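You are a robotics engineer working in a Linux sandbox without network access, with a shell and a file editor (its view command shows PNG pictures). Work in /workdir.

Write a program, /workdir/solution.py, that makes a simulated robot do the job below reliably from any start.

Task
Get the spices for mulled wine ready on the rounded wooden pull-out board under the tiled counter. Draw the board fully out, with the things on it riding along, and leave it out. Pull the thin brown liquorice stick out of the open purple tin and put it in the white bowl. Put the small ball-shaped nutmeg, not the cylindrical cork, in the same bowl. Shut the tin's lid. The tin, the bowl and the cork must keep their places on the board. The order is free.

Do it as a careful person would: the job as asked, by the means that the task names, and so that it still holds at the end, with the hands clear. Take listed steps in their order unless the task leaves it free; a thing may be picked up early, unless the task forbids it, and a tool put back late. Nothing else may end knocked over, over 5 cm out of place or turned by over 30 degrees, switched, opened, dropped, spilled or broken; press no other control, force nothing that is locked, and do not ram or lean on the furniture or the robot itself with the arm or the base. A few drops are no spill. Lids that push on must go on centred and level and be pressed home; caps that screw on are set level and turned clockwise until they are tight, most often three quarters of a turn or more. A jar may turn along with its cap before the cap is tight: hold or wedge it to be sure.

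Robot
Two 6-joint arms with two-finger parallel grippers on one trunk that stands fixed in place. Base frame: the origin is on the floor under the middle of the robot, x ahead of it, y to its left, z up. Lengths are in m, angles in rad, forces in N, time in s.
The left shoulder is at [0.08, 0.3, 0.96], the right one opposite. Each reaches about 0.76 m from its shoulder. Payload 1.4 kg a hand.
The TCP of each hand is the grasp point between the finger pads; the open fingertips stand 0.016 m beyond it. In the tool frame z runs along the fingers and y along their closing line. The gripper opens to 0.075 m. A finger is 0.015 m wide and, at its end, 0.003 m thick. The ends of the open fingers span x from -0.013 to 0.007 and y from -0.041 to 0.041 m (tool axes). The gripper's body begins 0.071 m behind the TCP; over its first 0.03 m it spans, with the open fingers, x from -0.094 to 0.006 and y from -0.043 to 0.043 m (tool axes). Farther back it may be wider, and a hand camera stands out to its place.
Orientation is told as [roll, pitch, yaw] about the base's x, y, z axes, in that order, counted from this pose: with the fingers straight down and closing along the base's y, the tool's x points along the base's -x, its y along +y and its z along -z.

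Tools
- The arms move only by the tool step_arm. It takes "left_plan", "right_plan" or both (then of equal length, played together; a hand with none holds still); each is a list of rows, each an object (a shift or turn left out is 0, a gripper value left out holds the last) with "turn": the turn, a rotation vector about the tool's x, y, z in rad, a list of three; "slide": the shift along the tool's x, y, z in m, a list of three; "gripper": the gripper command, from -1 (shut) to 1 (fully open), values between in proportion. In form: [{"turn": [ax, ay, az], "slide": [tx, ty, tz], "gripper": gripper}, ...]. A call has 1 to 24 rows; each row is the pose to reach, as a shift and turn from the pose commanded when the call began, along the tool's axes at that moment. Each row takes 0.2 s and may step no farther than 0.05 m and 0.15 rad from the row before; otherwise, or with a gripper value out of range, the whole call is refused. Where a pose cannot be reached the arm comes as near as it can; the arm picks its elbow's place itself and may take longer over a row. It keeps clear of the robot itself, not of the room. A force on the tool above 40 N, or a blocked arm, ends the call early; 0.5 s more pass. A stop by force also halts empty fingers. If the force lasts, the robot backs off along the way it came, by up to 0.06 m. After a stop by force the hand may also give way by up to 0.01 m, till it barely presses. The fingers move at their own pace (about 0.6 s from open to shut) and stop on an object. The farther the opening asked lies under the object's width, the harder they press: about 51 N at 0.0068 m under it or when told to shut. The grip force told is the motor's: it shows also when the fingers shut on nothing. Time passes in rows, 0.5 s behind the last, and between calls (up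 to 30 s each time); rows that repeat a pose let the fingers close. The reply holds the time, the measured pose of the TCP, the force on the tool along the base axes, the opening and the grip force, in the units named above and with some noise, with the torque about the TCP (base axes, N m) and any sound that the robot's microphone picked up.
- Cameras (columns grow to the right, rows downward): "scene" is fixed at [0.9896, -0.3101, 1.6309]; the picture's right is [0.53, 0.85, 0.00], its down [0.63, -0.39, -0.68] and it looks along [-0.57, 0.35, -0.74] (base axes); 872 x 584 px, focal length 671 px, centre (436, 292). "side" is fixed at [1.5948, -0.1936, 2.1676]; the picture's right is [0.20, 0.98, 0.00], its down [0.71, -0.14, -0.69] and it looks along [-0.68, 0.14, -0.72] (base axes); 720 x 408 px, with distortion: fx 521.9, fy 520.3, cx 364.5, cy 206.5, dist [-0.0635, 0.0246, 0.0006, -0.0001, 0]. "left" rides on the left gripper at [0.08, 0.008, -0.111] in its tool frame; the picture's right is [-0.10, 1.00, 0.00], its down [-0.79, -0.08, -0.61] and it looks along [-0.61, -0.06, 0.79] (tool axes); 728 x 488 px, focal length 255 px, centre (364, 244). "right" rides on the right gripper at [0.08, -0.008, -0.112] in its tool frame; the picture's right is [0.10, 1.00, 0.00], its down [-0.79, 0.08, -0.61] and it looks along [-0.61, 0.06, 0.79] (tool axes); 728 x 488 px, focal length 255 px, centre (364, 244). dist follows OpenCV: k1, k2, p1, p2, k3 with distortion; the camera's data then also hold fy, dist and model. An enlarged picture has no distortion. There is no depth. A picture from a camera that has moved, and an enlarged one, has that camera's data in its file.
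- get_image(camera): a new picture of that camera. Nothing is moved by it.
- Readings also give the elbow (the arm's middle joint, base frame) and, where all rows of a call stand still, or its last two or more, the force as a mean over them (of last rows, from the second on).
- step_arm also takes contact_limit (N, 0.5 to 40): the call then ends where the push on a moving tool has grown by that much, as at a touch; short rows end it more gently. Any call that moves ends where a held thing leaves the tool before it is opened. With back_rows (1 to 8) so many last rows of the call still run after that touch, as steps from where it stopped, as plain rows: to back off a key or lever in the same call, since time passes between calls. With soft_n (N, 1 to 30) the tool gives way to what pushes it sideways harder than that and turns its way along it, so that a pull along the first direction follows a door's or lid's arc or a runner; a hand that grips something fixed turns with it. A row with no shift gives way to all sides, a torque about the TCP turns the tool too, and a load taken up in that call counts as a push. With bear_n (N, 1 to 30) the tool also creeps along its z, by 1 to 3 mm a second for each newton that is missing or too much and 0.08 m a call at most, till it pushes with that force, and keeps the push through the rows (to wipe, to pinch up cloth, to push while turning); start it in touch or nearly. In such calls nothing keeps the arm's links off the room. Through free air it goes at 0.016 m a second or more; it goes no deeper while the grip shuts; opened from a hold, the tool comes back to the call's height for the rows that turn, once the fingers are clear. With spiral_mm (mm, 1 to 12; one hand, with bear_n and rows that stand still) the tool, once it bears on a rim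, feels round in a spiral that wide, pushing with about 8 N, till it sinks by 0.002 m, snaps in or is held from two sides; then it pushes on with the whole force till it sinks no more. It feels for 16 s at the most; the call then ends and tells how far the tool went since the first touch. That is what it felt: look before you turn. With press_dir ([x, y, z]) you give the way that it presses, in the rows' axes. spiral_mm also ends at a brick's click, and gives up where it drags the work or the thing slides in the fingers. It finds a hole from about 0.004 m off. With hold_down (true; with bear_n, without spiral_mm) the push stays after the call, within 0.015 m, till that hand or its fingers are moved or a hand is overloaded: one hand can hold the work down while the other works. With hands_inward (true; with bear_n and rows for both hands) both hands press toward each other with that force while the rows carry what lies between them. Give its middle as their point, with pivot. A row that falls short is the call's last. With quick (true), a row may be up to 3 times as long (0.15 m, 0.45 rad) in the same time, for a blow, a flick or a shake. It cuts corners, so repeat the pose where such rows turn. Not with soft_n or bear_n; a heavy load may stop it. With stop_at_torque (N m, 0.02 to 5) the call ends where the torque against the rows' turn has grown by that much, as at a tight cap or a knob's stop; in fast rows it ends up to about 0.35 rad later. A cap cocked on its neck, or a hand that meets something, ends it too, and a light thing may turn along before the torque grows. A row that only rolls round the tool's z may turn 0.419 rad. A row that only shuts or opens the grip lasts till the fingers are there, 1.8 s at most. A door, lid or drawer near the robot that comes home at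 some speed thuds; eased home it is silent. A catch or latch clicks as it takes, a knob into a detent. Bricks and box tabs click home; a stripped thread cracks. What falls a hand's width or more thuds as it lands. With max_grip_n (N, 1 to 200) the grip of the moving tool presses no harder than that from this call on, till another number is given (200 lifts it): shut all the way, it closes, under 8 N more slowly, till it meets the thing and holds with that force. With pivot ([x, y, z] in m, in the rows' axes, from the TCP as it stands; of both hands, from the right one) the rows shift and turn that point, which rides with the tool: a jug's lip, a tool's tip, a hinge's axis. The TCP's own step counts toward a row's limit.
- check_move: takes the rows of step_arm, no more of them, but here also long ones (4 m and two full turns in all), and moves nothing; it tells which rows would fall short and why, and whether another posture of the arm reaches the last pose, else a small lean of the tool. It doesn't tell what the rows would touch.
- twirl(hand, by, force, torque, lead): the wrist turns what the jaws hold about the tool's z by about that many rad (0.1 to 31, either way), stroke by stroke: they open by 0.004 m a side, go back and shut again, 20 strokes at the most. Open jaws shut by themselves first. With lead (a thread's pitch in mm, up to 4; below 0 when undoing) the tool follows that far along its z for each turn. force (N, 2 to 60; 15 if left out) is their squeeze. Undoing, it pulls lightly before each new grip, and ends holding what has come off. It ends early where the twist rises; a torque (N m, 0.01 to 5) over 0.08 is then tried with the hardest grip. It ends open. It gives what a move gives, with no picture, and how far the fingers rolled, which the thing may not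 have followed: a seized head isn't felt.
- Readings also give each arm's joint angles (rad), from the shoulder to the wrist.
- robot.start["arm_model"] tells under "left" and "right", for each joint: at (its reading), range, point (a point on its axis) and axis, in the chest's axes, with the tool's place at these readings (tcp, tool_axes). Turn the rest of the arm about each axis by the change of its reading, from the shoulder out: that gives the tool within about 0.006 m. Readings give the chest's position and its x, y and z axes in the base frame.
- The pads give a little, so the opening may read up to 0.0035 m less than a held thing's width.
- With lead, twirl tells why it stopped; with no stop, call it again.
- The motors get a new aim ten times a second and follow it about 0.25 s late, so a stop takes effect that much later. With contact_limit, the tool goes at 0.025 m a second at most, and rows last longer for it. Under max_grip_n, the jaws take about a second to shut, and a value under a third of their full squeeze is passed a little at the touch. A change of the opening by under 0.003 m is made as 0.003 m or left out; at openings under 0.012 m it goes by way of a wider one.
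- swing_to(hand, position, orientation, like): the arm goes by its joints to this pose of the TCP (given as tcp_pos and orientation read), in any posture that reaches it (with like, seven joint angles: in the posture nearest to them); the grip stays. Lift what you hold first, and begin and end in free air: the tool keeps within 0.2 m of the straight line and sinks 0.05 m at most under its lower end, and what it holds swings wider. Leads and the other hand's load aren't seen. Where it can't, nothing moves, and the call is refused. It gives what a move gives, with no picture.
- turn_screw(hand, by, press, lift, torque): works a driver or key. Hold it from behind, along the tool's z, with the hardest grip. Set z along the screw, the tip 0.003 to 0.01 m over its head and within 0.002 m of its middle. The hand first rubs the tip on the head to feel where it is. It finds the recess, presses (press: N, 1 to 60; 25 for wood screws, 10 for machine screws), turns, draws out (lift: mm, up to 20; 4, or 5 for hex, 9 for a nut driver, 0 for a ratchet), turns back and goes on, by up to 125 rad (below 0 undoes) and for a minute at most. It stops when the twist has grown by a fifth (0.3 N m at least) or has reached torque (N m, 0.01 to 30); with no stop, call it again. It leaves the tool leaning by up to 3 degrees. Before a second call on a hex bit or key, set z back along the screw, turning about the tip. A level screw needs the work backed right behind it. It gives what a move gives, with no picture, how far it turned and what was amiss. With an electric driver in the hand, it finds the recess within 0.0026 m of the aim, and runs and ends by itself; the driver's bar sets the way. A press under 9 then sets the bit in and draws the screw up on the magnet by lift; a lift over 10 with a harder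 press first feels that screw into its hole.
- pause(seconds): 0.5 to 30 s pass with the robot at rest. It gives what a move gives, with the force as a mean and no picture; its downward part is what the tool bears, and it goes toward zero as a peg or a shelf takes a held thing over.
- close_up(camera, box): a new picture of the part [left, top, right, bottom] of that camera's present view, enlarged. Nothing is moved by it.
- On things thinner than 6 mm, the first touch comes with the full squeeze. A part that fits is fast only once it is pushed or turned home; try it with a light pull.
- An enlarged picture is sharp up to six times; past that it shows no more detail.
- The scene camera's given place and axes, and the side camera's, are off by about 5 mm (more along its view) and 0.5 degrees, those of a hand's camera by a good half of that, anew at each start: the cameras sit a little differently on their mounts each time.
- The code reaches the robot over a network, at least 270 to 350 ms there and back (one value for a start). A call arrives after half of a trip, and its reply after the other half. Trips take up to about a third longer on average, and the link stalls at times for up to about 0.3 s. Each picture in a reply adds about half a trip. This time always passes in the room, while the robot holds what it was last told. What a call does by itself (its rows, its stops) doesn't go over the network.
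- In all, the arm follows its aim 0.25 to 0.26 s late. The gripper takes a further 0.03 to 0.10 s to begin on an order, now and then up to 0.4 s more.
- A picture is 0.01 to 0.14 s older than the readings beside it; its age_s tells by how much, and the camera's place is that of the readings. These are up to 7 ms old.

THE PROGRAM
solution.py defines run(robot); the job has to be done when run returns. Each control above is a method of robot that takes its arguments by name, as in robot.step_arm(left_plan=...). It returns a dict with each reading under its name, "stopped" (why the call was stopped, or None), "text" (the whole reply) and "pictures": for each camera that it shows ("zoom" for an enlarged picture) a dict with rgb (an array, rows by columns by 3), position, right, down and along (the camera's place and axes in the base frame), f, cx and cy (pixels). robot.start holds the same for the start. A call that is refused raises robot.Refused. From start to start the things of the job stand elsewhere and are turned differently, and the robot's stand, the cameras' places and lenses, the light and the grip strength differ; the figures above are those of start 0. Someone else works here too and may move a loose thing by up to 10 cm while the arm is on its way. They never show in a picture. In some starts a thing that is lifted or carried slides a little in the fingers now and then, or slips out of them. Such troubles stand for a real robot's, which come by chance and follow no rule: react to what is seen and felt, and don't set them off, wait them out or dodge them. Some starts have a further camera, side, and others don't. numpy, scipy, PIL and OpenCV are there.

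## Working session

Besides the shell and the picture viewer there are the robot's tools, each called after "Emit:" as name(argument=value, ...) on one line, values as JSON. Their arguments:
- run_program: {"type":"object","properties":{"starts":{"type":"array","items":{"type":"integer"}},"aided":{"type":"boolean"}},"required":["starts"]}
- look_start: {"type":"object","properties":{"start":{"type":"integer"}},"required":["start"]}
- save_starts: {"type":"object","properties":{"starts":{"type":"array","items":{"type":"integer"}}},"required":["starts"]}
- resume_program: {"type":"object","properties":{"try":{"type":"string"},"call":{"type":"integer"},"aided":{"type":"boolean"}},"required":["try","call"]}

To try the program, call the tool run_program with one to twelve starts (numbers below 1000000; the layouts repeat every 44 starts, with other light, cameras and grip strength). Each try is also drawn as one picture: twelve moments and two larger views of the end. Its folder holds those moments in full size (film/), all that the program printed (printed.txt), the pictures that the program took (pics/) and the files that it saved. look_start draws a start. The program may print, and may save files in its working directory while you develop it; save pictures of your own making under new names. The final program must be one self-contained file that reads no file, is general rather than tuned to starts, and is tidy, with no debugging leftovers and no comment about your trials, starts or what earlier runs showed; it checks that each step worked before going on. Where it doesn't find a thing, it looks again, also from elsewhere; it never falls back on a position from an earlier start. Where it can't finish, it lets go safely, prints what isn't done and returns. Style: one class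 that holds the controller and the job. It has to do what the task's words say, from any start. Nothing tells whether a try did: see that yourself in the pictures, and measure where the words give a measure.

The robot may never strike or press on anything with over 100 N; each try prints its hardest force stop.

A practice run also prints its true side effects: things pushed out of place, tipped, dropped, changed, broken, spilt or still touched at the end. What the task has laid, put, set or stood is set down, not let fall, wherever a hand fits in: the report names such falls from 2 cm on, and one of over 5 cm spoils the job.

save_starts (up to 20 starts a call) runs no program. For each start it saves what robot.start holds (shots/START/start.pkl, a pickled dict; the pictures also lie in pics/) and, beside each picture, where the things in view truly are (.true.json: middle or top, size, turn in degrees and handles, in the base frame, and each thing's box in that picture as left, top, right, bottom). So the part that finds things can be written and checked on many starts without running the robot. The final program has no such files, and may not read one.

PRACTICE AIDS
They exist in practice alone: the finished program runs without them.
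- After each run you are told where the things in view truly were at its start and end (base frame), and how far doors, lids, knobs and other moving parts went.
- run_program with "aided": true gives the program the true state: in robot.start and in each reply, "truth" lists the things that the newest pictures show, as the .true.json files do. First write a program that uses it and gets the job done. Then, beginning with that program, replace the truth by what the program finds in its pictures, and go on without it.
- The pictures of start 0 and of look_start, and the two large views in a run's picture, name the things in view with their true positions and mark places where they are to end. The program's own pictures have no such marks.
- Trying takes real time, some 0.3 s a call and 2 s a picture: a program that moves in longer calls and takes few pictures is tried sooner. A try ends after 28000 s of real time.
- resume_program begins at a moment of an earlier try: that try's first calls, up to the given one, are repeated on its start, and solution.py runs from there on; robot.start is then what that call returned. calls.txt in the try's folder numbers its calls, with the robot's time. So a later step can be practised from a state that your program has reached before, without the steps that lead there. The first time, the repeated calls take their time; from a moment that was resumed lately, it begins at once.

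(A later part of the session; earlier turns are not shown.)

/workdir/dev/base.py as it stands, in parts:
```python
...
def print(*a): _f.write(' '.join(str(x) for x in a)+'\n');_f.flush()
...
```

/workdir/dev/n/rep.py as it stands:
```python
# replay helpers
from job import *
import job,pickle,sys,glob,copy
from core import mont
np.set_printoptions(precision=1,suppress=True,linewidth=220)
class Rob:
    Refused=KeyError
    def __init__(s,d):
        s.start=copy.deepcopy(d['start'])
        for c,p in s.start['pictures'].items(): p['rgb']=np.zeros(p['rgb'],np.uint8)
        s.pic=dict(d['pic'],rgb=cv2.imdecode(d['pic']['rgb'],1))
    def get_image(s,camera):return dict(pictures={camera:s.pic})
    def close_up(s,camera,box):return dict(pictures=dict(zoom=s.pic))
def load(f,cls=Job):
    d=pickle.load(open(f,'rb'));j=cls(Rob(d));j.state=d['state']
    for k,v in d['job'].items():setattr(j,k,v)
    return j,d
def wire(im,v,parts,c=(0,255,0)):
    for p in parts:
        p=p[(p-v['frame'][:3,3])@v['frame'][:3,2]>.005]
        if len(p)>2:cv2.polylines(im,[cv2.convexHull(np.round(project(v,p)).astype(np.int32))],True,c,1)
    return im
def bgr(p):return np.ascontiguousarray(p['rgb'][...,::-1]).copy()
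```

```bash
cd /workdir/dev/n; head -150 /workdir/runs/061_start18/log.txt | cut -c1-200; cat s2.py
```

```text
  6   4.9  look#4 scene 68/71 True dtin [-2.7  1.7] off [-6.7 12.8]
  7   4.9  look#5 scene 70/72 True dtin [ 0. -0.] off [-6.7 12.7]
  8   4.9  look#6 scene 102/105 True dtin [0.1 0.1] off [-6.6 12.9]
  8   4.9  > draw_board
  9   4.9   look#7 scene 102/104 True dtin [-0. -0.] off [-6.6 12.8]
  9   4.9     rec cork board boa:0.60  (unseen)
  9   4.9     rec nutmeg NO tin:0.29 boa:0.35  
 10   4.9   look#8 side 122/162 True dtin [0. 0.] off [-6.6 12.8]
 10   4.9     rec nutmeg board tin:0.10 boa:0.60 nearc:0.20 err [1. 4. 1.] 
 14  19.7   look#9 right 173/180 OK d [-0.8 10.3 -2.3] [-3.3  0.3  2.2] err [ 1.1  0.2 -0.3  1.8  1.2 -2.7] [6.2 7.7 1.7]
 17  23.8   look#10 right 148/176 OK d [-0.2  2.  -2. ] [-0.3  0.3  0.1] err [ 1.5  0.1 -0.1  2.   1.5 -2.7] [8.  7.9 1.4]
 18  25.7   grip right 0.075 -> 0.0749 F [5.3 0.4 1.3]
 28  43.0   grip right 0.000 -> 0.0333 F [-2.9 -1.1  0.2]
 46  66.5   pull (np.float64(0.15636671060757884), True) room 0.148 F [13.8 12.3 -3.6]
 48  69.0   grip right 0.075 -> 0.0749 F [ 0.7 -0.5 -2.6]
 50  71.1   ride#11 [-107.2 -107.5    0. ] [-107.1 -113.9    0. ] 0.2
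 50  71.1  > keep_bowl
 54  80.4   look#12 scene 104/104 True dtin [-0.1  0.2] off [-6.9 11.5]
 54  80.4  > locate stick
 55  80.4   look#13 scene 83/85 True dtin [-0.  0.] off [-6.9 11.6]
 55  80.4     rec stick tin tin:0.52 boa:0.19 err [4. 0. 0.] dyaw 0 
 55  80.4  > pick stick
 55  80.4   plan right stick tin -10 tilt 29
 55  80.4   bowlplan right 11
 55  80.4   plan left stick tin -0 tilt 48
 55  80.4   bowlplan left -inf
 55  80.4   plan left stick tin -0 tilt 48
 55  80.4   bowlplan left -inf
 60  93.5   look#14 left 136/139 OK d [-4.8  7.6 -3.6] [-0.1  0.2  1.5] err [-0.3  0.   0.4 -0.5  0.6  1. ] [-7.8  4.1 -1.4]
 63  99.2   look#15 left 134/154 OK d [-0.7 -0.1 -0.2] [-0.1 -0.   0.2] err [-0.3  0.   0.5 -0.6  0.8  1.2] [-8.4  4.3 -1.4]
 64 101.3   grip left 0.026 -> 0.0263 F [ 5.7 -5.1  2.9]
 64 101.3   plan left stick tin -7 tilt 50
 64 101.3   bowlplan left -inf
 64 101.3   plan left stick tin -7 tilt 50
 64 101.3   bowlplan left -inf
 67 107.8   look#16 left 177/208 OK d [-2.4 -1.6  1.3] [ 0.1 -0.3 -0. ] err [-0.1  0.1  0.4 -0.7  1.1  1.2] [-10.5   4.4  -0.2]
 67 107.8     rec stick tin nears:0.17 err [ 7. -8.  0.] dyaw 1 
 76 123.4   press 2 d [ 9.4 -6.5  0.3] tips 803.8 F [-0.5 -0.1  4.8]
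 77 125.3   grip left 0.000 -> 0.0091 F [-7.7  3.9  3. ]
 77 125.3   grasp miss [-3.5  1.3  8.6] [-0.3 -3.9  0.2]
 79 129.9  > put_down left
 79 129.9   bowlplan left -inf
 79 129.9   relay 14
 82 139.4   travel left gap 23 (ends 23 44) miss [ 1.2 -0.   6.1]
 83 139.4   look#17 scene 106/106 True dtin [-2.5  5.3] off [-6.5 12.9]
 84 139.4   look#18 left 194/241 OK d [-1.   5.1 -1. ] [-0.  -0.2  0.3] err [ 0.1 -0.5  2.3 -1.8  1.4  1.6] [-7.8  7.6  2. ]
 88 146.8   grip left 0.023 -> 0.0231 F [-1.2 -0.2  1.9]
 89 148.6  > locate stick
 90 148.6   look#19 left 167/225 OK d [ 0.3  1.3 -0.3] [-0.2  0.1  0.3] err [-0.1 -0.5  2.4 -1.9  1.3  1.8] [-7.8  7.8  2.4]
 90 148.6     rec stick board nears:0.60 tin:0.00 bow:0.00 boa:0.60 err [-4.  0.  0.] dyaw 2 
 90 148.6  > shut_lid
 94 157.8   lid#20 110 110.0
 97 163.5   look#21 right 177/190 OK d [ 0.  -0.5 -0.9] [ 0.1 -0.1 -0.1] err [ 1.5 -0.   0.3  1.7  1.6 -2.5] [8.2 7.3 0.7]
 98 165.8   grip right 0.000 -> 0.0000 F [-3.6 -1.1 -2.6]
104 181.9   !! right None ['heard: thud'] F [-0.3 -0.2  4.4]
104 181.9   press 3 d [ 8.6  3.5 -7. ] tips 870.1 F [-0.3 -0.2  4.4]
105 184.0  > shut_lid
109 191.9   lid#22 0 -0.0
109 191.9  > locate nutmeg
110 191.9   look#23 scene 102/103 True dtin [-0. -0.] off [-5.5 12. ]
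110 191.9     rec nutmeg board nearn:0.36 nearc:0.00 tin:-0.02 boa:0.36 err [-6.  2.  1.] 
110 191.9  > pick nutmeg
110 191.9   plan right nutmeg board 12 tilt 29
110 191.9   bowlplan right 9
110 191.9   plan left nutmeg board 5 tilt 57
110 191.9   bowlplan left -inf
110 191.9   plan left nutmeg board 5 tilt 57
110 191.9   bowlplan left -inf
115 202.6   look#24 right 199/203 OK d [-0.7 -0.2 -1. ] [ 0.2  0.2 -0.1] err [ 1.4  0.2  0.1  1.8  1.4 -2.4] [7.1 7.1 1.1]
116 204.6   grip right 0.046 -> 0.0463 F [0.  0.  0.4]
116 204.6   plan right nutmeg board 12 tilt 29
116 204.6   bowlplan right 9
118 209.2   look#25 right 94/127 OK d [-0.9  0.3 -0.2] [ 0.  -0.   0.2] err [ 1.4  0.1  0.4  1.6  1.3 -2.7] [6.8 7.5 1.6]
118 209.2     rec nutmeg board nearn:0.59 nearc:0.03 tin:0.00 boa:0.59 nearc:0.03 err [-3. -6.  1.] 
118 209.2   plan right nutmeg board 12 tilt 21
118 209.2   bowlplan right 9
120 213.4   look#26 right 99/127 OK d [ 0.6 -1.3 -0.8] [-0.2 -0.  -0.2] err [ 1.3  0.2  0.3  1.6  1.5 -2.6] [6.8 7.4 1.4]
120 213.4     rec nutmeg board nearn:0.57 nearc:0.00 tin:0.00 boa:0.59 nearc:0.00 err [-3. -5.  1.] 
125 222.3   press 2 d [ 0.8  0.3 -7.7] tips 798.4 F [-0.9 -0.4  4.5]
126 224.4   grip right 0.000 -> 0.0239 F [-2.4 -1.2  4.1]
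126 224.4   grasp miss [-0.7  0.8  2.5] [-0.2 -0.3  0.2]
128 227.9  > put_down right
128 227.9   bowlplan right 9
131 236.6   travel right gap 33 (ends 33 36) miss [2.2 1.8 1. ]
132 236.6   look#27 scene 100/102 True dtin [0.1 0.2] off [-5.4 12.2]
133 236.6   look#28 right 190/243 OK d [-4.4  4.4  2.1] [0.1 0.4 0.6] err [ 1.1 -0.5  0.4  2.8  1.  -3.3] [ 6.5 12.8 -1.3]
137 244.3   grip right 0.038 -> 0.0377 F [-7.7  0.6  1.7]
138 246.5  > locate nutmeg
139 246.5   look#29 right 180/222 OK d [-0.7  0.2 -1. ] [-0.3  0.2  0.2] err [ 1.2 -0.4  0.4  2.9  1.2 -3.5] [ 6.3 12.9 -1.3]
139 246.5     rec nutmeg bowl nearn:0.55 tin:0.00 bow:0.54 boa:0.11 err [-9.  4.  5.] 
139 246.5  > locate stick
140 246.5   look#30 right 175/222 OK d [0.1 0.2 0.1] [-0. -0. -0.] err [ 1.2 -0.4  0.4  2.8  1.3 -3.5] [ 6.3 13.  -1.3]
140 246.5     rec stick NO nears:0.00  
144 255.7   look#31 scene 103/103 True dtin [-0.1 -0.1] off [-5.5 12.1]
144 255.7     rec stick board nears:0.60 tin:0.00 bow:-0.06 boa:0.60 err [-2.  3.  0.] dyaw -1 
144 255.7  > pick stick
144 255.7   plan right stick board 13 tilt 21
144 255.7   bowlplan right 6
144 255.7   plan left stick board 13 tilt 21
144 255.7   bowlplan left -inf
144 255.7   plan left stick board 10 tilt 34
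144 255.7   bowlplan left -inf
148 263.6   look#32 right 142/188 OK d [2.8 0.5 1.9] [ 0.5 -0.6 -0.9] err [ 1.  -0.5  0.5  2.1  1.4 -2.8] [ 5.8 14.1 -0.7]
149 265.5   grip right 0.026 -> 0.0257 F [-4.1 -2.1 -1. ]
149 265.5   plan right stick board 13 tilt 21
149 265.5   bowlplan right 6
151 269.4   look#33 right 114/134 OK d [-2.   0.3 -0.9] [-0.   0.1 -0.4] err [ 1.2 -0.2  0.3  2.2  1.5 -2.2] [ 4.8 12.6 -0.1]
151 269.4     rec stick board nears:0.60 tin:0.02 bow:0.00 boa:0.60 err [-3.  0.  0.] dyaw 1 
159 282.4   press 2 d [-1.   0.  -6.7] tips 800.9 F [ 0.2 -0.5  4.2]
160 284.4   grip right 0.000 -> 0.0091 F [-5.8 -2.9  4.5]
160 284.4   grasp miss [-1.7  1.5 -0.1] [ 0.  -0.5  0. ]
162 287.9  > put_down right
162 287.9   bowlplan right 6
166 299.3   travel right gap 28 (ends 49 28) miss [0.9 0.7 0.6]
167 299.3   look#34 scene 99/101 True dtin [0.1 0.1] off [-5.4 12.2]
168 299.3   look#35 right 161/231 OK d [-0.4  0.4 -0.1] [0.  0.  0.1] err [ 1.2 -0.2  0.3  2.2  1.5 -2.2] [ 4.7 12.7 -0.2]
171 305.2   grip right 0.023 -> 0.0231 F [-7.1  0.4  0.5]
172 307.2  > locate stick
173 307.2   look#36 right 208/267 OK d [-0.6 -0.1 -0.6] [-0.   0.1  1. ] err [ 1.2 -0.2  0.3  2.2  0.9 -3.2] [ 4.3 12.3 -0.2]
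173 307.2     rec stick NO nears:0.14 tin:0.26 bow:0.13 boa:0.17  
176 314.8   look#37 scene 103/103 True dtin [-0.1 -0. ] off [-5.5 12.2]
176 314.8     rec stick NO tin:0.00 bow:0.27 boa:0.16  
177 314.8   look#38 side 147/155 True dtin [0. 0.] off [-5.5 12.2]
177 314.8     rec stick NO tin:0.03 bow:0.24 boa:0.26  
181 322.9   look#39 right 149/197 OK d [ 2.4 -1.5  1.6] [-0.  -0.6 -0.7] err [ 1.  -0.2  0.3  1.8  1.4 -2.8] [ 4.2 12.4 -0.2]
181 322.9     rec stick NO tin:0.22 bow:0.17 boa:0.18  
183 326.1   look#40 right 121/150 OK d [ 0.9 -0.6 -1.9] [-0.4 -0.1 -0.1] err [ 1.1 -0.1  0.4  1.6  1.8 -2.9] [ 4.1 12.6 -0.3]
183 326.1     rec stick NO tin:0.15 bow:0.01 boa:0.21  
186 331.6   look#41 right 175/177 OK d [ 0.9 -0.1  0.4] [ 0.6 -0.2 -0.5] err [ 0.9 -0.3  0.5  1.3  1.6 -2.3] [ 4.3 12.4 -0.7]
186 331.6     rec stick NO tin:0.17 bow:0.00 boa:0.25  
193 346.0   look#42 left 139/142 OK d [ 2.1 -1.   0.5] [ 0.  -0.7 -0.4] err [-0.1 -0.4  2.5 -2.6  1.3  1.2] [-8.2  7.4  3. ]
193 346.0     rec stick NO tin:0.12 bow:0.00 boa:0.18  
195 349.1   look#43 left 159/168 OK d [-1.6 -0.4 -1. ] [ 0.2  0.2 -0.2] err [-0.  -0.3  2.5 -2.4  1.2  1.2] [-8.4  7.5  3.2]
195 349.1     rec stick NO tin:0.14 bow:0.00 boa:0.28  
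198 354.2   look#44 left 93/103 OK d [ 0.8 -0.4  1.8] [-0.2 -0.5 -0.3] err [-0.1 -0.4  2.4 -2.6  1.   0.8] [-8.6  7.1  3.1]
198 354.2     rec stick NO tin:0.00 bow:0.00 boa:0.25  
205 368.3   look#45 right 185/194 OK d [ 0.6 -0.8 -0.8] [-0.1 -0.1 -0.2] err [ 0.9 -0.2  0.6  1.2  1.8 -2.2] [ 4.2 12.2 -0.7]
205 368.3     rec stick NO tin:0.09 bow:0.12 boa:0.30  
207 371.5   look#46 right 117/149 OK d [-0.7  1.5 -0.4] [-0.2 -0.1  0.7] err [ 1.1 -0.3  0.8  1.2  1.7 -2.8] [ 4.4 12.3 -0.9]
207 371.5     rec stick NO tin:0.03 bow:0.02 boa:0.20  
210 377.1   look#47 right 176/178 OK d [ 0.6 -0.   0.6] [ 0.5 -0.2 -0.4] err [ 1.  -0.4  0.9  1.1  1.6 -2.3] [ 4.5 12.1 -1.1]
210 377.1     rec stick NO tin:0.12 bow:0.00 boa:0.25  
217 391.7   look#48 left 138/139 OK d [ 0.8  1.  -0.6] [ 0.1 -0.1  0.2] err [-0.2 -0.4  2.5 -2.6  1.2  0.9] [-8.7  6.9  3. ]
217 391.7     rec stick NO tin:0.19 bow:0.00 boa:0.23  
220 395.9   look#49 left 149/166 OK d [-1.8 -0.3 -1.2] [ 0.1  0.3 -0. ] err [-0.  -0.3  2.5 -2.4  1.2  1. ] [-8.8  7.1  3. ]
220 395.9     rec stick NO tin:0.02 bow:0.00 boa:0.30  
224 403.8   look#50 left 96/105 OK d [ 1.3 -0.1  2.2] [-0.2 -0.6 -0.2] err [-0.1 -0.4  2.4 -2.6  1.   0.7] [-9.   6.9  3.2]
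224 403.8     rec stick NO tin:0.01 bow:0.00 boa:0.25  
231 417.7   look#51 right 174/205 OK d [-1.2  1.2 -0.1] [-0.1  0.2  0.5] err [ 1.1 -0.6  1.   1.3  1.5 -2.7] [ 4.7 12.6 -1.6]
231 417.7     rec stick NO tin:0.20 bow:0.14 boa:0.13  
from rep import *
ims=[]
for a in sys.argv[2:]:
    r,k=a.split(':');j,d=load('/workdir/runs/%s/v%03d.pkl'%(r,int(k)))
    im=bgr(j.robot.pic)
    v=j.look(d['camera'],d['around'])
    if v is not None:
        wire(im,v,j.parts('tin','bowl'))
        for n,f in j.things.items():
            for p in project(v,apply(f,j.spine(n))):cv2.circle(im,tuple(int(x) for x in p),1,(0,0,255),-1)
    cv2.putText(im,a+' '+d['camera'],(4,24),0,.7,(0,255,255),2);ims.append(im)
c=int(sys.argv[1]);mont(ims,c,min(728,1500//c))
```

```bash
cd /workdir/dev/n; head -150 /workdir/runs/061_start135/log.txt | cut -c1-220 | tail -120
```

```text
 61  91.3   bowlplan left -inf
 61  91.3   plan left stick tin 4 tilt 34
 61  91.3   bowlplan left -inf
 65  99.0   look#15 left 187/244 OK d [-1.8  1.9 -3.6] [ 0.3 -0.1 -0.3] err [ 0.5  0.3 -0.5 -1.1  1.1 -2.3] [-7.4  6.   1.2]
 65  99.0     rec stick tin nears:0.37 tin:0.37 boa:0.18 err [ 2. -2.  0.] dyaw 0 
 70 108.5   press 2 d [ 5.4 -3.8 -1.2] tips 804.8 F [ 2.9 -0.7  4.6]
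 71 110.3   grip left 0.000 -> 0.0090 F [-3.3  1.2  4.4]
 71 110.3   grasp miss [-3.9 -1.4  2.3] [ 0.  -0.8 -0.1]
 73 114.1  > put_down left
 73 114.1   bowlplan left -inf
 73 114.1   relay 14
 78 127.7   travel left gap 19 (ends 29 19) miss [-3.7 -3.   1.4]
 80 128.8   look#16 scene 144/144 True dtin [3.2 1.3] off [-1.4  3.3]
 81 128.8   look#17 left 163/191 OK d [-3.6 -4.2  1.2] [-0.4  0.  -0.6] err [ 1.2  0.7 -1.1 -1.2  0.9 -2. ] [-7.2  8.7  2.3]
 85 135.6   grip left 0.023 -> 0.0229 F [-6.5  4.   0.4]
 86 137.6  > locate stick
 87 137.6   look#18 left 97/132 OK d [-0.1  0.4 -0.6] [0.  0.2 0.2] err [ 1.1  0.8 -1.1 -1.1  0.9 -1.8] [-7.4  8.4  2.3]
 87 137.6     rec stick board nears:0.60 tin:0.00 bow:0.01 boa:0.60 err [-1. -3.  0.] dyaw 0 
 87 137.6  > shut_lid
 91 147.6   lid#19 110 110.0
 95 154.8   look#20 right 168/169 OK d [-1.3 -0.3 -1.1] [-0.2  0.1 -0.1] err [ 0.1  0.2  0.5  1.6 -0.  -2. ] [ 8.   5.2 -0.5]
 96 156.8   grip right 0.000 -> 0.0000 F [-2.8 -2.7 -0.6]
103 172.3   !! right None ['heard: thud'] F [-5.2 -3.2  1.5]
104 175.2   press 3 d [ 9.1  5.5 -1.4] tips 870.1 F [-0.2 -0.7  3.2]
105 177.2  > shut_lid
109 185.7   lid#21 0 -0.0
109 185.7  > locate nutmeg
110 185.7   look#22 scene 117/117 True dtin [-0.1 -0.1] off [-1.8  4.6]
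110 185.7     rec nutmeg board nearn:0.46 nearc:0.00 tin:0.00 boa:0.45 nearc:0.00 err [ 1. -3.  1.] 
110 185.7  > pick nutmeg
110 185.7   plan right nutmeg board 13 tilt 22
110 185.7   bowlplan right 7
110 185.7   plan left nutmeg board 10 tilt 39
110 185.7   bowlplan left -inf
110 185.7   plan left nutmeg board 10 tilt 39
110 185.7   bowlplan left -inf
114 195.3   look#23 right 176/177 OK d [ 0.1 -1.   0. ] [-0.   0.  -0.3] err [-0.   0.1  0.5  1.6  0.2 -1.8] [ 7.7  5.4 -0.6]
115 197.3   grip right 0.046 -> 0.0462 F [-0.9 -1.4  0. ]
115 197.3   plan right nutmeg board 13 tilt 22
115 197.3   bowlplan right 7
118 202.2   look#24 right 140/146 OK d [-1.2  0.6 -0.2] [0.1 0.2 0.3] err [ 0.   0.2  0.5  1.8 -0.1 -2. ] [ 7.8  5.5 -0.6]
118 202.2     rec nutmeg board nearn:0.60 nearc:0.00 tin:0.00 boa:0.60 nearc:0.00 err [-4. -4.  1.] 
125 213.2   press 2 d [ 1.6  1.1 -5.9] tips 797.0 F [ 2.1 -1.6  4.4]
126 215.2   grip right 0.000 -> 0.0232 F [-4.4 -2.6  2.4]
126 215.2   grasp miss [ 0.7 -0.5  4.4] [ 0.4 -0.3  0. ]
128 219.2  > put_down right
128 219.2   bowlplan right 7
130 226.0   !! right stopped in row 3 (right hand): the held thing left the tool; the commanded pose is now the measured one ['heard: thud'] F [-0.7 -0.5 -0.6]
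130 226.0  PRINT the right arm was stopped: stopped in row 3 (right hand): the held thing left the tool; the commanded pose is now the measured one
130 226.0  > back_off
131 227.2   grip right 0.020 -> 0.0201 F [-2.1 -1.  -0.4]
132 229.0  > locate nutmeg
135 233.9   look#25 scene 117/117 True dtin [0. 0.] off [-1.7  4.6]
135 233.9     rec nutmeg NO tin:0.00 bow:-0.30 boa:0.40  
139 240.8   look#26 right 178/182 OK d [ 0.8 -0.9  0.5] [-0.  -0.1 -0.5] err [ 0.   0.1  0.5  1.8  0.1 -1.7] [ 8.1  5.1 -0.5]
139 240.8     rec nutmeg NO tin:0.01 bow:0.00 boa:0.29  
142 244.7   look#27 right 122/134 OK d [0.  1.9 0.3] [ 0.1 -0.3  0.5] err [ 0.2  0.   0.7  1.6  0.  -2. ] [ 8.4  5.4 -0.6]
142 244.7     rec nutmeg NO tin:0.03 bow:0.00 boa:0.43  
145 249.5   look#28 right 127/142 OK d [-1.1 -0.6 -1.2] [ 0.2  0.4 -0.3] err [ 0.1 -0.   0.9  1.7 -0.2 -1.6] [ 8.4  5.6 -0.5]
145 249.5     rec nutmeg NO tin:-0.02 bow:0.00 boa:0.07  
152 263.1   look#29 left 135/148 OK d [1.1 2.5 0.9] [ 0.5 -0.3  0.5] err [ 1.1  0.7 -1.3 -0.8  1.7 -1.6] [-7.3  9.2  2.1]
152 263.1     rec nutmeg board tin:0.01 bow:0.00 boa:0.55 nearc:0.20 err [-13.   0.   1.] 
152 263.1  > pick nutmeg
152 263.1   plan right nutmeg board -inf 
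152 263.1   plan left nutmeg board -inf 
152 263.1  PRINT no hand can get at the nutmeg
152 263.1  > back_off
153 265.3   grip left 0.043 -> 0.0431 F [-2.8  3.  -0.7]
154 267.1  > locate nutmeg
158 273.5   look#30 scene 117/117 True dtin [-0.1  0. ] off [-1.8  4.6]
158 273.5     rec cork board boa:0.56 err [-1. -4.  2.] (unseen)
158 273.5     rec nutmeg NO tin:0.00 bow:-0.30 boa:0.41  
162 280.8   look#31 right 180/183 OK d [ 1.5 -1.4  0.8] [-0.2 -0.3 -0.2] err [-0.1 -0.   0.8  1.7  0.1 -1.7] [ 8.1  5.8 -0.4]
162 280.8     rec nutmeg NO tin:0.01 bow:0.00 boa:0.42  
164 283.6   look#32 right 117/131 OK d [-0.2  2.2  0.1] [ 0.1 -0.2  0.5] err [ 0.2 -0.1  0.9  1.4  0.  -2.1] [ 8.5  6.  -0.5]
164 283.6     rec nutmeg NO tin:0.00 bow:0.00 boa:0.38  
167 288.4   look#33 right 130/142 OK d [-0.9 -0.7 -1.1] [ 0.2  0.4 -0.3] err [ 0.  -0.2  1.2  1.6 -0.2 -1.7] [ 8.6  6.2 -0.4]
167 288.4     rec nutmeg NO tin:0.02 bow:0.00 boa:0.38  
174 301.9   look#34 left 134/145 OK d [-0.4  0.1  0.1] [ 0.1 -0.  -0.1] err [ 1.2  0.7 -1.2 -0.8  1.7 -1.8] [-7.2  9.3  2. ]
174 301.9     rec nutmeg board tin:0.06 bow:0.00 boa:0.46 nearc:0.20 err [-9.  0.  1.] 
174 301.9  > pick nutmeg
174 301.9   plan right nutmeg board -inf 
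174 301.9   plan left nutmeg board -inf 
174 301.9  PRINT no hand can get at the nutmeg
174 301.9  > back_off
175 304.1   grip left 0.063 -> 0.0629 F [0.6 0.  0.9]
176 305.9  > locate nutmeg
180 312.2   look#35 scene 117/117 True dtin [0. 0.] off [-1.8  4.7]
180 312.2     rec cork board boa:0.55 err [-1. -4.  2.] (unseen)
180 312.2     rec nutmeg NO tin:0.00 bow:-0.31 boa:0.41  
184 319.5   look#36 right 172/178 OK d [ 1.6 -1.1  0.8] [-0.1 -0.3 -0.2] err [-0.1 -0.2  1.1  1.5  0.1 -1.7] [ 8.3  6.3 -0.4]
184 319.5     rec nutmeg NO tin:0.00 bow:0.00 boa:0.44  
186 322.3   look#37 right 120/133 OK d [-0.2  1.8 -0. ] [-0.  -0.2  0.5] err [ 0.1 -0.2  1.2  1.3  0.  -2.1] [ 8.6  6.4 -0.5]
186 322.3     rec nutmeg board tin:0.02 bow:0.00 boa:0.44 nearc:0.22 err [-17. -11.   1.] 
186 322.3   WRONG nutmeg
186 322.3  > pick nutmeg
186 322.3   plan right nutmeg board -inf 
186 322.3   plan left nutmeg board -inf 
186 322.3  PRINT no hand can get at the nutmeg
186 322.3  > back_off
187 324.8   grip right 0.040 -> 0.0400 F [-0.3  0.   0.4]
188 326.7  > locate nutmeg
191 331.9   look#38 scene 117/117 True dtin [ 0.1 -0.1] off [-1.7  4.6]
191 331.9     rec cork board boa:0.55 err [-2. -4.  2.] (unseen)
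191 331.9     rec nutmeg NO tin:0.00 bow:-0.31 boa:0.41  
195 339.1   look#39 right 176/181 OK d [ 0.5 -1.3 -0.1] [-0.   0.1 -0.6] err [ 0.  -0.3  1.2  1.4  0.2 -1.6] [ 8.9  6.4 -0.6]
195 339.1     rec nutmeg NO tin:0.00 bow:0.00 boa:0.44  
198 343.0   look#40 right 122/133 OK d [-0.4  1.7  0.2] [ 0.  -0.2  0.5] err [ 0.2 -0.4  1.3  1.3  0.1 -2. ] [ 9.1  6.5 -0.7]
198 343.0     rec nutmeg board tin:0.00 bow:0.00 boa:0.44 nearc:0.22 err [-17. -11.   1.] 
198 343.0   WRONG nutmeg
198 343.0  > pick nutmeg
198 343.0   plan right nutmeg board -inf 
198 343.0   plan left nutmeg board -inf 
198 343.0  PRINT no hand can get at the nutmeg
198 343.0  > back_off
199 346.0   grip right 0.060 -> 0.0601 F [0.  0.2 0.5]
200 347.9  > locate nutmeg
203 353.1   look#41 scene 117/117 True dtin [-0.  0.] off [-1.7  4.6]
203 353.1     rec cork board boa:0.57 err [-2. -4.  2.] (unseen)
203 353.1     rec nutmeg NO tin:0.00 bow:-0.31 boa:0.42  
```

```bash
cd /workdir/dev/n; export OMP_NUM_THREADS=1 OPENBLAS_NUM_THREADS=1; grep -n "rec stick" /workdir/runs/061_start18/log.txt | sed -n 5,40p | cut -c1-120; sed -n 150,166p /workdir/runs/061_start18/log.txt | cut -c1-150;  python3 s2.py 2 061_start18:36 061_start18:37 061_start18:38 061_start18:51 061_start18:52 061_start18:53
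```

```text
95:144 255.7     rec stick board nears:0.60 tin:0.00 bow:-0.06 boa:0.60 err [-2.  3.  0.] dyaw -1 
108:151 269.4     rec stick board nears:0.60 tin:0.02 bow:0.00 boa:0.60 err [-3.  0.  0.] dyaw 1 
120:173 307.2     rec stick NO nears:0.14 tin:0.26 bow:0.13 boa:0.17  
122:176 314.8     rec stick NO tin:0.00 bow:0.27 boa:0.16  
124:177 314.8     rec stick NO tin:0.03 bow:0.24 boa:0.26  
126:181 322.9     rec stick NO tin:0.22 bow:0.17 boa:0.18  
128:183 326.1     rec stick NO tin:0.15 bow:0.01 boa:0.21  
130:186 331.6     rec stick NO tin:0.17 bow:0.00 boa:0.25  
132:193 346.0     rec stick NO tin:0.12 bow:0.00 boa:0.18  
134:195 349.1     rec stick NO tin:0.14 bow:0.00 boa:0.28  
136:198 354.2     rec stick NO tin:0.00 bow:0.00 boa:0.25  
138:205 368.3     rec stick NO tin:0.09 bow:0.12 boa:0.30  
140:207 371.5     rec stick NO tin:0.03 bow:0.02 boa:0.20  
142:210 377.1     rec stick NO tin:0.12 bow:0.00 boa:0.25  
144:217 391.7     rec stick NO tin:0.19 bow:0.00 boa:0.23  
146:220 395.9     rec stick NO tin:0.02 bow:0.00 boa:0.30  
148:224 403.8     rec stick NO tin:0.01 bow:0.00 boa:0.25  
150:231 417.7     rec stick NO tin:0.20 bow:0.14 boa:0.13  
152:233 421.1     rec stick NO tin:0.11 bow:0.17 boa:0.03  
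154:236 426.6     rec stick NO tin:0.00 bow:0.15 boa:0.06  
156:243 442.1     rec stick NO tin:0.01 bow:0.00 boa:0.13  
158:246 445.7     rec stick NO tin:0.00 bow:0.00 boa:0.14  
161:249 449.6     rec stick NO tin:0.00 bow:0.00 boa:0.10  
168:256 462.6     rec stick NO tin:0.00 bow:0.30 boa:0.17  
170:257 462.6     rec stick NO tin:0.04 bow:0.26 boa:0.26  
172:261 470.9     rec stick NO tin:0.13 bow:0.14 boa:0.29  
174:263 474.2     rec stick NO tin:0.07 bow:0.01 boa:0.25  
176:266 479.7     rec stick NO tin:0.02 bow:0.00 boa:0.28  
178:273 494.3     rec stick NO tin:0.17 bow:0.00 boa:0.20  
180:275 497.4     rec stick NO tin:0.02 bow:0.00 boa:0.30  
182:278 502.6     rec stick NO tin:0.08 bow:0.00 boa:0.26  
184:284 515.8     rec stick NO tin:0.05 bow:0.14 boa:0.29  
186:286 519.3     rec stick NO tin:0.01 bow:0.01 boa:0.25  
188:289 524.8     rec stick NO tin:0.03 bow:0.00 boa:0.26  
190:296 539.5     rec stick NO tin:0.18 bow:0.00 boa:0.21  
192:299 543.7     rec stick NO tin:0.13 bow:0.00 boa:0.30  
231 417.7     rec stick NO tin:0.20 bow:0.14 boa:0.13  
233 421.1   look#52 right 137/175 OK d [ 0.1  0.8 -0.3] [0.  0.  0.1] err [ 1.1 -0.6  1.   1.3  1.5 -2.7] [ 4.8 12.6 -1.7]
233 421.1     rec stick NO tin:0.11 bow:0.17 boa:0.03  
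236 426.6   look#53 right 141/145 OK d [ 2.3 -2.5 -0.4] [ 0.3 -0.8 -1.5] err [ 0.8 -0.7  1.3  0.7  1.9 -1.5] [ 5.1 13.2 -2.3]
236 426.6     rec stick NO tin:0.00 bow:0.15 boa:0.06  
243 442.1   look#54 left 170/184 OK d [-1.   0.1 -1.6] [ 0.5  0.  -0.2] err [-0.1 -0.3  2.4 -2.4  1.1  0.4] [-9.2  6.6  3.4]
243 442.1     rec stick NO tin:0.01 bow:0.00 boa:0.13  
246 445.7   look#55 left 136/182 OK d [-0.1 -1.  -0.1] [-0.3  0.2 -0.2] err [-0.1 -0.3  2.3 -2.4  0.7  0.7] [-9.2  6.4  3.1]
246 445.7     rec stick NO tin:0.00 bow:0.00 boa:0.14  
247 448.1   travel left gap 53 (ends 60 53) miss [ -3.6   1.1 -27.9]
249 449.6   look#56 left 164/181 OK d [-1.1 -0.9 -0.3] [ 0.2 -0.1 -0.2] err [ 0.  -0.3  2.3 -2.4  0.8  0.4] [-9.3  6.3  3.2]
249 449.6     rec stick NO tin:0.00 bow:0.00 boa:0.10  
249 449.6  PRINT the stick is nowhere to be seen
249 449.6  > back_off
250 451.8   grip left 0.043 -> 0.0432 F [-0.6  0.8 -2.2]
251 453.7  > locate stick
256 462.6   look#57 scene 103/103 True dtin [ 0.  -0.1] off [-5.5 12.1]
```

View /workdir/dev/a.png

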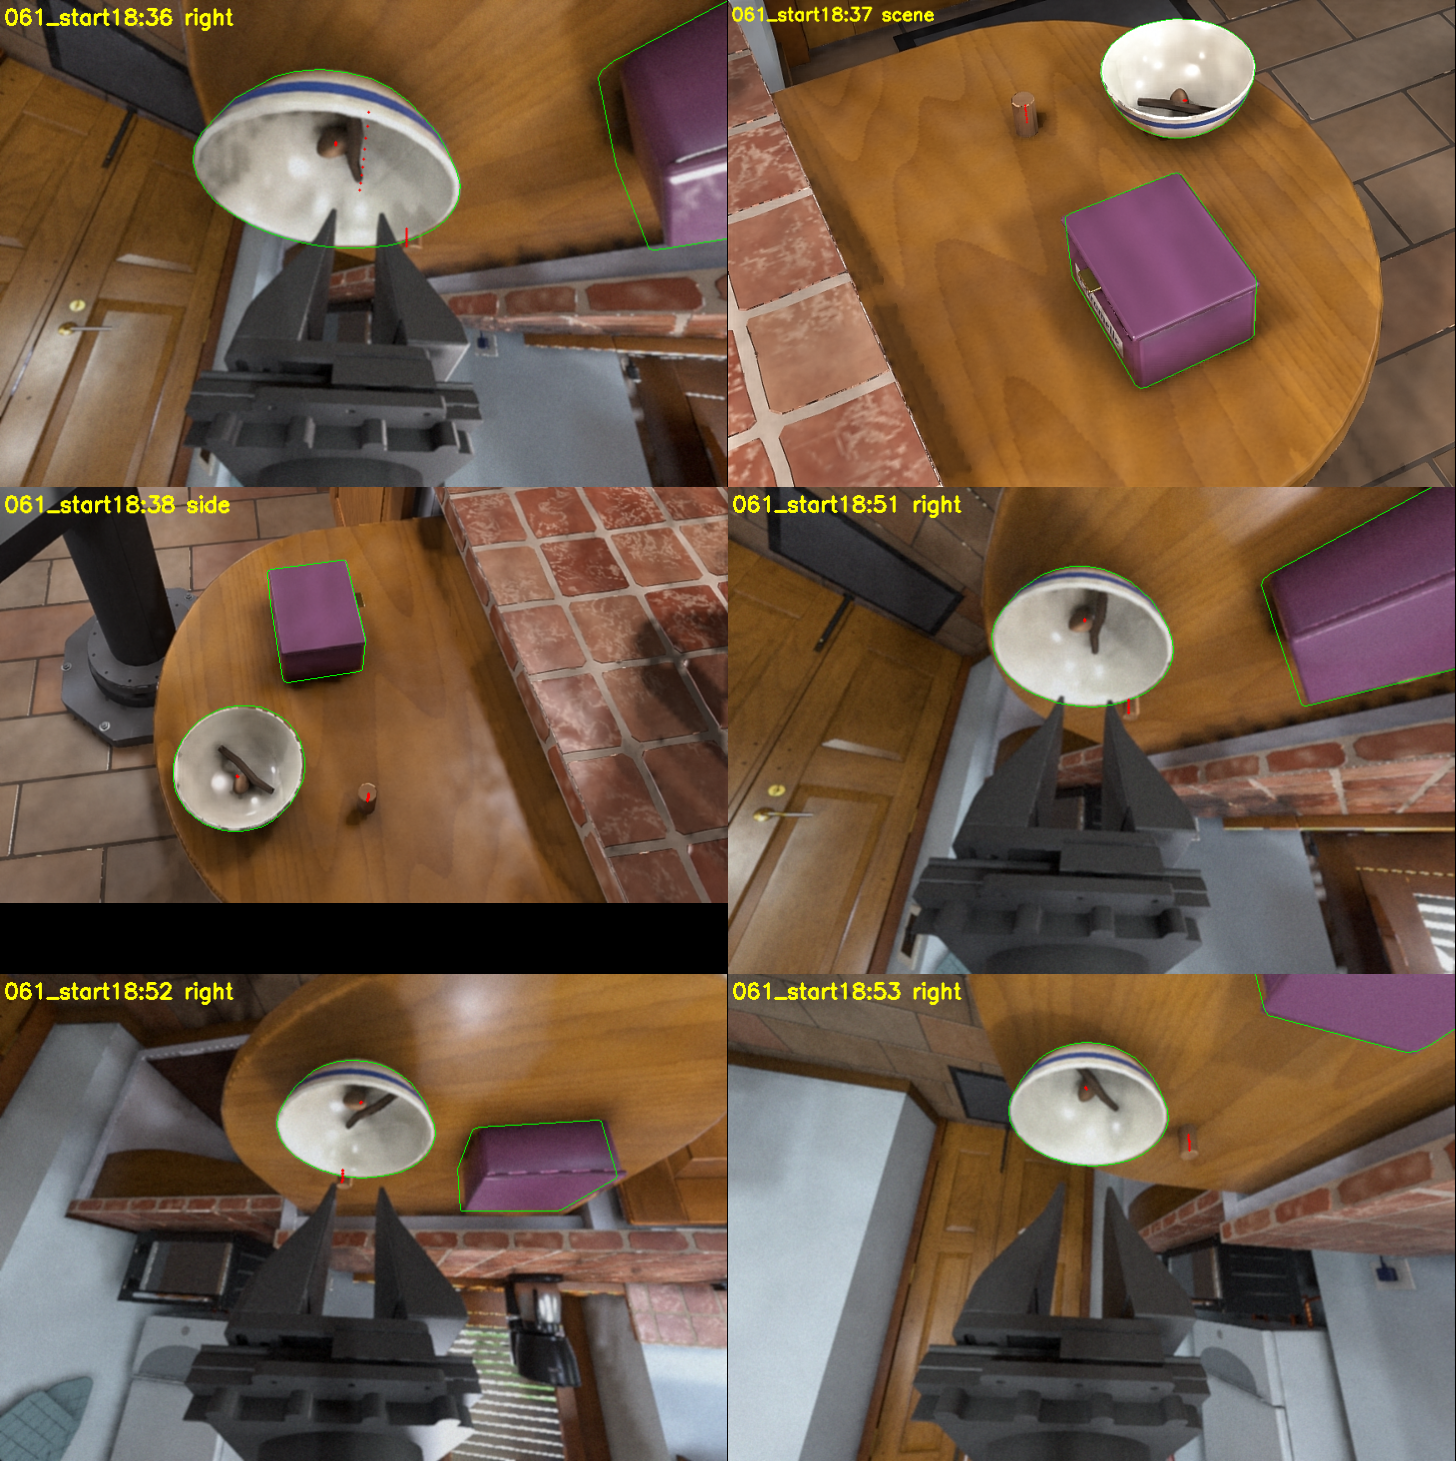

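```bash
cd /workdir/runs; grep -l "left the tool" */log.txt | while read f; do echo $f $(grep -c "PRINT DROP" $f); grep -n -B12 -m1 "left the tool" $f | grep -E "pick|put_down|grip|grasp miss|left the" | cut -c1-140; done 2>/dev/null | tail -120; ls -d */ | wc -l
```

```text
030_start44/log.txt 2
23- 56  89.7   grip left 0.026 -> 0.0261 F [-1.8  2.9 -2.5]
28- 70 113.3   grip left 0.000 -> 0.0091 F [-0.5 -0.4  4.6]
29- 70 113.3   grasp miss [-0.7  0.5  3.6] [ 0.  -0.7 -0.2]
30- 72 116.9  > put_down left
35: 77 136.1  PRINT the left arm was stopped: the thing left the tool
030_start47/log.txt 2
81-141 239.2   grip right 0.046 -> 0.0460 F [-2.6 -2.6  0. ]
86-153 258.5   grip right 0.000 -> 0.0232 F [-5.7 -2.9  2.5]
87-153 258.5   grasp miss [-1.7 -0.2  3.2] [-0.2 -1.   0.2]
89:156 262.8  PRINT the right arm was stopped: the thing left the tool
030_start48/log.txt 2
28- 68 108.9   grip left 0.000 -> 0.0090 F [-2.1  1.1  3.3]
29- 68 108.9   grasp miss [-2.3  0.2  5.8] [-0.1 -1.1  0.4]
30- 70 112.9  > put_down left
38: 79 128.5  PRINT the left arm was stopped: the thing left the tool
030_start50/log.txt 2
35- 71 109.3   grip left 0.000 -> 0.0089 F [-6.4  4.4  1.8]
36- 71 109.3   grasp miss [-7.6 -0.   5.3] [ 0.2 -2.1  0.1]
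37- 73 113.0  > put_down left
45: 81 127.0  PRINT the left arm was stopped: the thing left the tool
030_start52/log.txt 2
27- 60  93.2   grip left 0.026 -> 0.0262 F [-0.3  0.9  1.2]
32- 75 117.8   grip left 0.000 -> 0.0091 F [-0.9  0.8  3.8]
33- 75 117.8   grasp miss [-2.9 -0.8  3.9] [ 0.  -2.   0.1]
35: 78 122.5  PRINT the left arm was stopped: the thing left the tool
030_start55/log.txt 1
24- 56  86.3   grip right 0.026 -> 0.0265 F [-5.  -4.9 -2.5]
29- 68 107.7   grip right 0.000 -> 0.0090 F [2.3 1.9 4. ]
30- 68 107.7   grasp miss [ 0.4  3.  -0.1] [-0.5  0.  -0. ]
31- 70 111.2  > put_down right
34: 76 124.5  PRINT the right arm was stopped: the thing left the tool
030_start56/log.txt 2
23- 57  86.2   grip left 0.026 -> 0.0263 F [-1.2  1.6 -1.6]
28- 67 104.7   grip left 0.000 -> 0.0091 F [-0.5 -0.2  5.4]
29- 67 104.7   grasp miss [-2.6 -0.2 -0.3] [ 0.2 -0.5 -0.3]
31: 71 111.0  PRINT the left arm was stopped: the thing left the tool
030_start58/log.txt 2
25- 61  90.6   grip left 0.026 -> 0.0265 F [-2.2  2.5 -2.3]
30- 74 111.6   grip left 0.000 -> 0.0092 F [-5.1  1.9  2.7]
31- 74 111.6   grasp miss [-3.7  0.1  0. ] [ 0.2 -0.8 -0.1]
32- 77 116.2  > put_down left
37: 82 127.4  PRINT the left arm was stopped: the thing left the tool
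030_start59/log.txt 2
32- 70 112.2   grip left 0.000 -> 0.0092 F [ 1.1 -0.5  3.8]
33- 70 112.2   grasp miss [-0.3 -0.4  4.9] [ 0.3 -0.4 -0.2]
34- 72 116.0  > put_down left
42: 77 129.7  PRINT the left arm was stopped: the thing left the tool
030_start61/log.txt 1
30- 73 114.0   grip left 0.000 -> 0.0093 F [ 3.6 -2.7  4.8]
31- 73 114.0   grasp miss [-2.7 -0.8  2.5] [ 0.3 -1.4 -0.1]
32- 75 117.7  > put_down left
41: 81 135.4  PRINT the left arm was stopped: the thing left the tool
045_start108/log.txt 0
60-112 199.7   grip right 0.046 -> 0.0462 F [-0.3 -1.2 -0.1]
65-120 215.1   grip right 0.000 -> 0.0210 F [ 0.1 -0.3  1. ]
66-120 215.1   grasp miss [-0.9  2.   5.2] [-0.1 -0.6  0. ]
67-122 218.4  > put_down right
69:124 225.4   !! right stopped in row 8 (right hand): the held thing left the tool; the commanded pose is now the measured one ['heard: thu
050_start108/log.txt 0
41-122 412.2   grasp miss [-0.7 -0.1  5.9] [-0.  -0.6 -0. ]
46-148 460.7  > pick nutmeg
52-161 482.5   grasp miss [-3.1  2.2  7.4] [-0.5 -1.3 -0.3]
53:173 505.0  !! right stopped in row 4 (right hand): the held thing left the tool; the commanded pose is now the measured one [] F [0.8 0.5
051_start108/log.txt 0
152-868 1907.1   grasp miss [-0.1  1.7  5.1] [-0.6 -0.5 -0.5]
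157-927 2025.1  > pick nutmeg
162-936 2043.5   grasp miss [-0.4  1.5  4.8] [-0.2 -0.6 -0.1]
163:937 2046.3   !! right stopped in row 4 (right hand): the held thing left the tool; the commanded pose is now the measured one [] F [-0.4
061_start135/log.txt 0
68-115 197.3   grip right 0.046 -> 0.0462 F [-0.9 -1.4  0. ]
74-126 215.2   grip right 0.000 -> 0.0232 F [-4.4 -2.6  2.4]
75-126 215.2   grasp miss [ 0.7 -0.5  4.4] [ 0.4 -0.3  0. ]
76-128 219.2  > put_down right
78:130 226.0   !! right stopped in row 3 (right hand): the held thing left the tool; the commanded pose is now the measured one ['heard: thu
250
```

View /workdir/runs/061_start135/film.png

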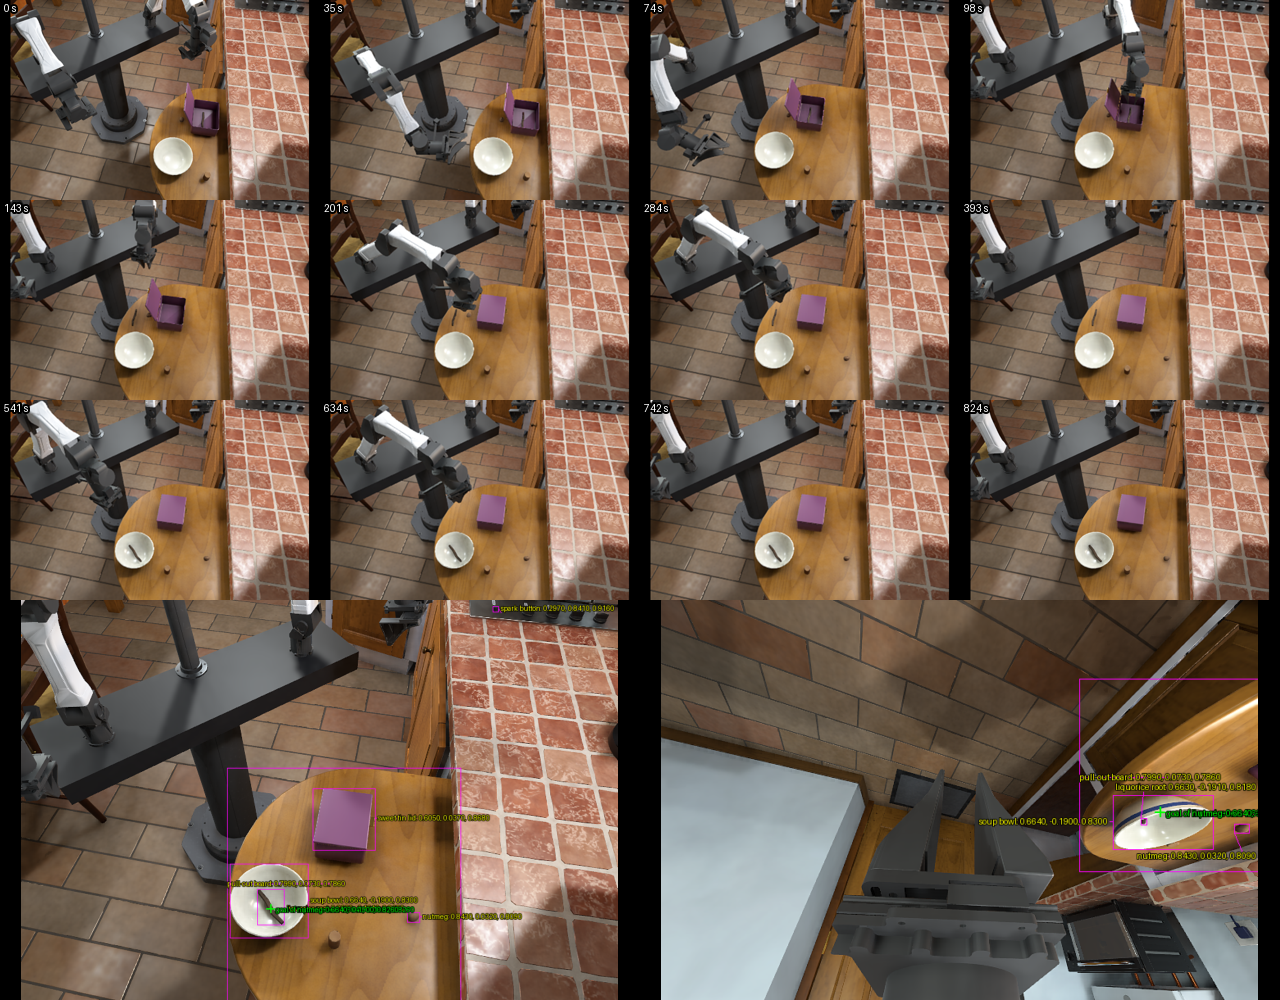

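```bash
cd /workdir/dev/n; cat rep.py; sed -n 120,135p /workdir/runs/061_start135/calls.txt | cut -c1-220; python3 - <<'E'
import pickle
d=pickle.load(open('/workdir/runs/061_start135/v024.pkl','rb'))
print(d['T']['nutmeg']);print(d['T']['sweet tin'] if 'sweet tin' in d['T'] else None)
E
grep -h -A1 "grip .* 0.000 -> 0.02" /workdir/runs/0[456]*/log.txt | grep grip | awk '{print $7}' | sort | uniq -c | head -60
```

```text
# replay helpers
from job import *
import job,pickle,sys,glob,copy
from core import mont
np.set_printoptions(precision=1,suppress=True,linewidth=220)
class Rob:
    Refused=KeyError
    def __init__(s,d):
        s.start=copy.deepcopy(d['start'])
        for c,p in s.start['pictures'].items(): p['rgb']=np.zeros(p['rgb'],np.uint8)
        s.pic=dict(d['pic'],rgb=cv2.imdecode(d['pic']['rgb'],1))
    def get_image(s,camera):return dict(pictures={camera:s.pic})
    def close_up(s,camera,box):return dict(pictures=dict(zoom=s.pic))
def load(f,cls=Job):
    d=pickle.load(open(f,'rb'));j=cls(Rob(d));j.state=d['state']
    for k,v in d['job'].items():setattr(j,k,v)
    return j,d
def wire(im,v,parts,c=(0,255,0)):
    for p in parts:
        p=p[(p-v['frame'][:3,3])@v['frame'][:3,2]>.005]
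        if len(p)>2:cv2.polylines(im,[cv2.convexHull(np.round(project(v,p)).astype(np.int32))],True,c,1)
    return im
def bgr(p):return np.ascontiguousarray(p['rgb'][...,::-1]).copy()
120 205.2 s step_arm
121 206.3 s step_arm
122 207.9 s step_arm
123 209.2 s step_arm
124 210.4 s step_arm
125 213.2 s step_arm
126 215.2 s step_arm
127 217.8 s step_arm
128 219.2 s step_arm
129 223.6 s step_arm
130 226.0 s step_arm
131 227.2 s step_arm
132 229.0 s step_arm
133 231.5 s step_arm
134 233.9 s step_arm
135 234.3 s close_up
{'name': 'nutmeg', 'centre': [0.54, -0.042, 0.809], 'size': [0.026, 0.02, 0.019], 'yaw': -57.0, 'tilt': 14, 'foot_top_z': [0.797, 0.822]}
{'name': 'sweet tin', 'centre': [0.604, 0.037, 0.832], 'size': [0.14, 0.11, 0.064], 'yaw': 135.0, 'tilt': 0, 'foot_top_z': [0.8, 0.864]}
      2 0.0200
      1 0.0209
      1 0.0210
      1 0.0211
      2 0.0214
      2 0.0215
      1 0.0218
      2 0.0219
      1 0.0225
      2 0.0226
      1 0.0228
      2 0.0230
      2 0.0231
      1 0.0232
      1 0.0233
      4 0.0234
      2 0.0235
      5 0.0238
      5 0.0239
      3 0.0240
      3 0.0241
      4 0.0278
      6 0.0279
      1 0.0280
      3 0.0281
      1 0.0291
      3 0.0293
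      8 0.0294
      2 0.0295
      1 0.0296
      4 0.0297
      5 0.0298
      4 0.0299
```

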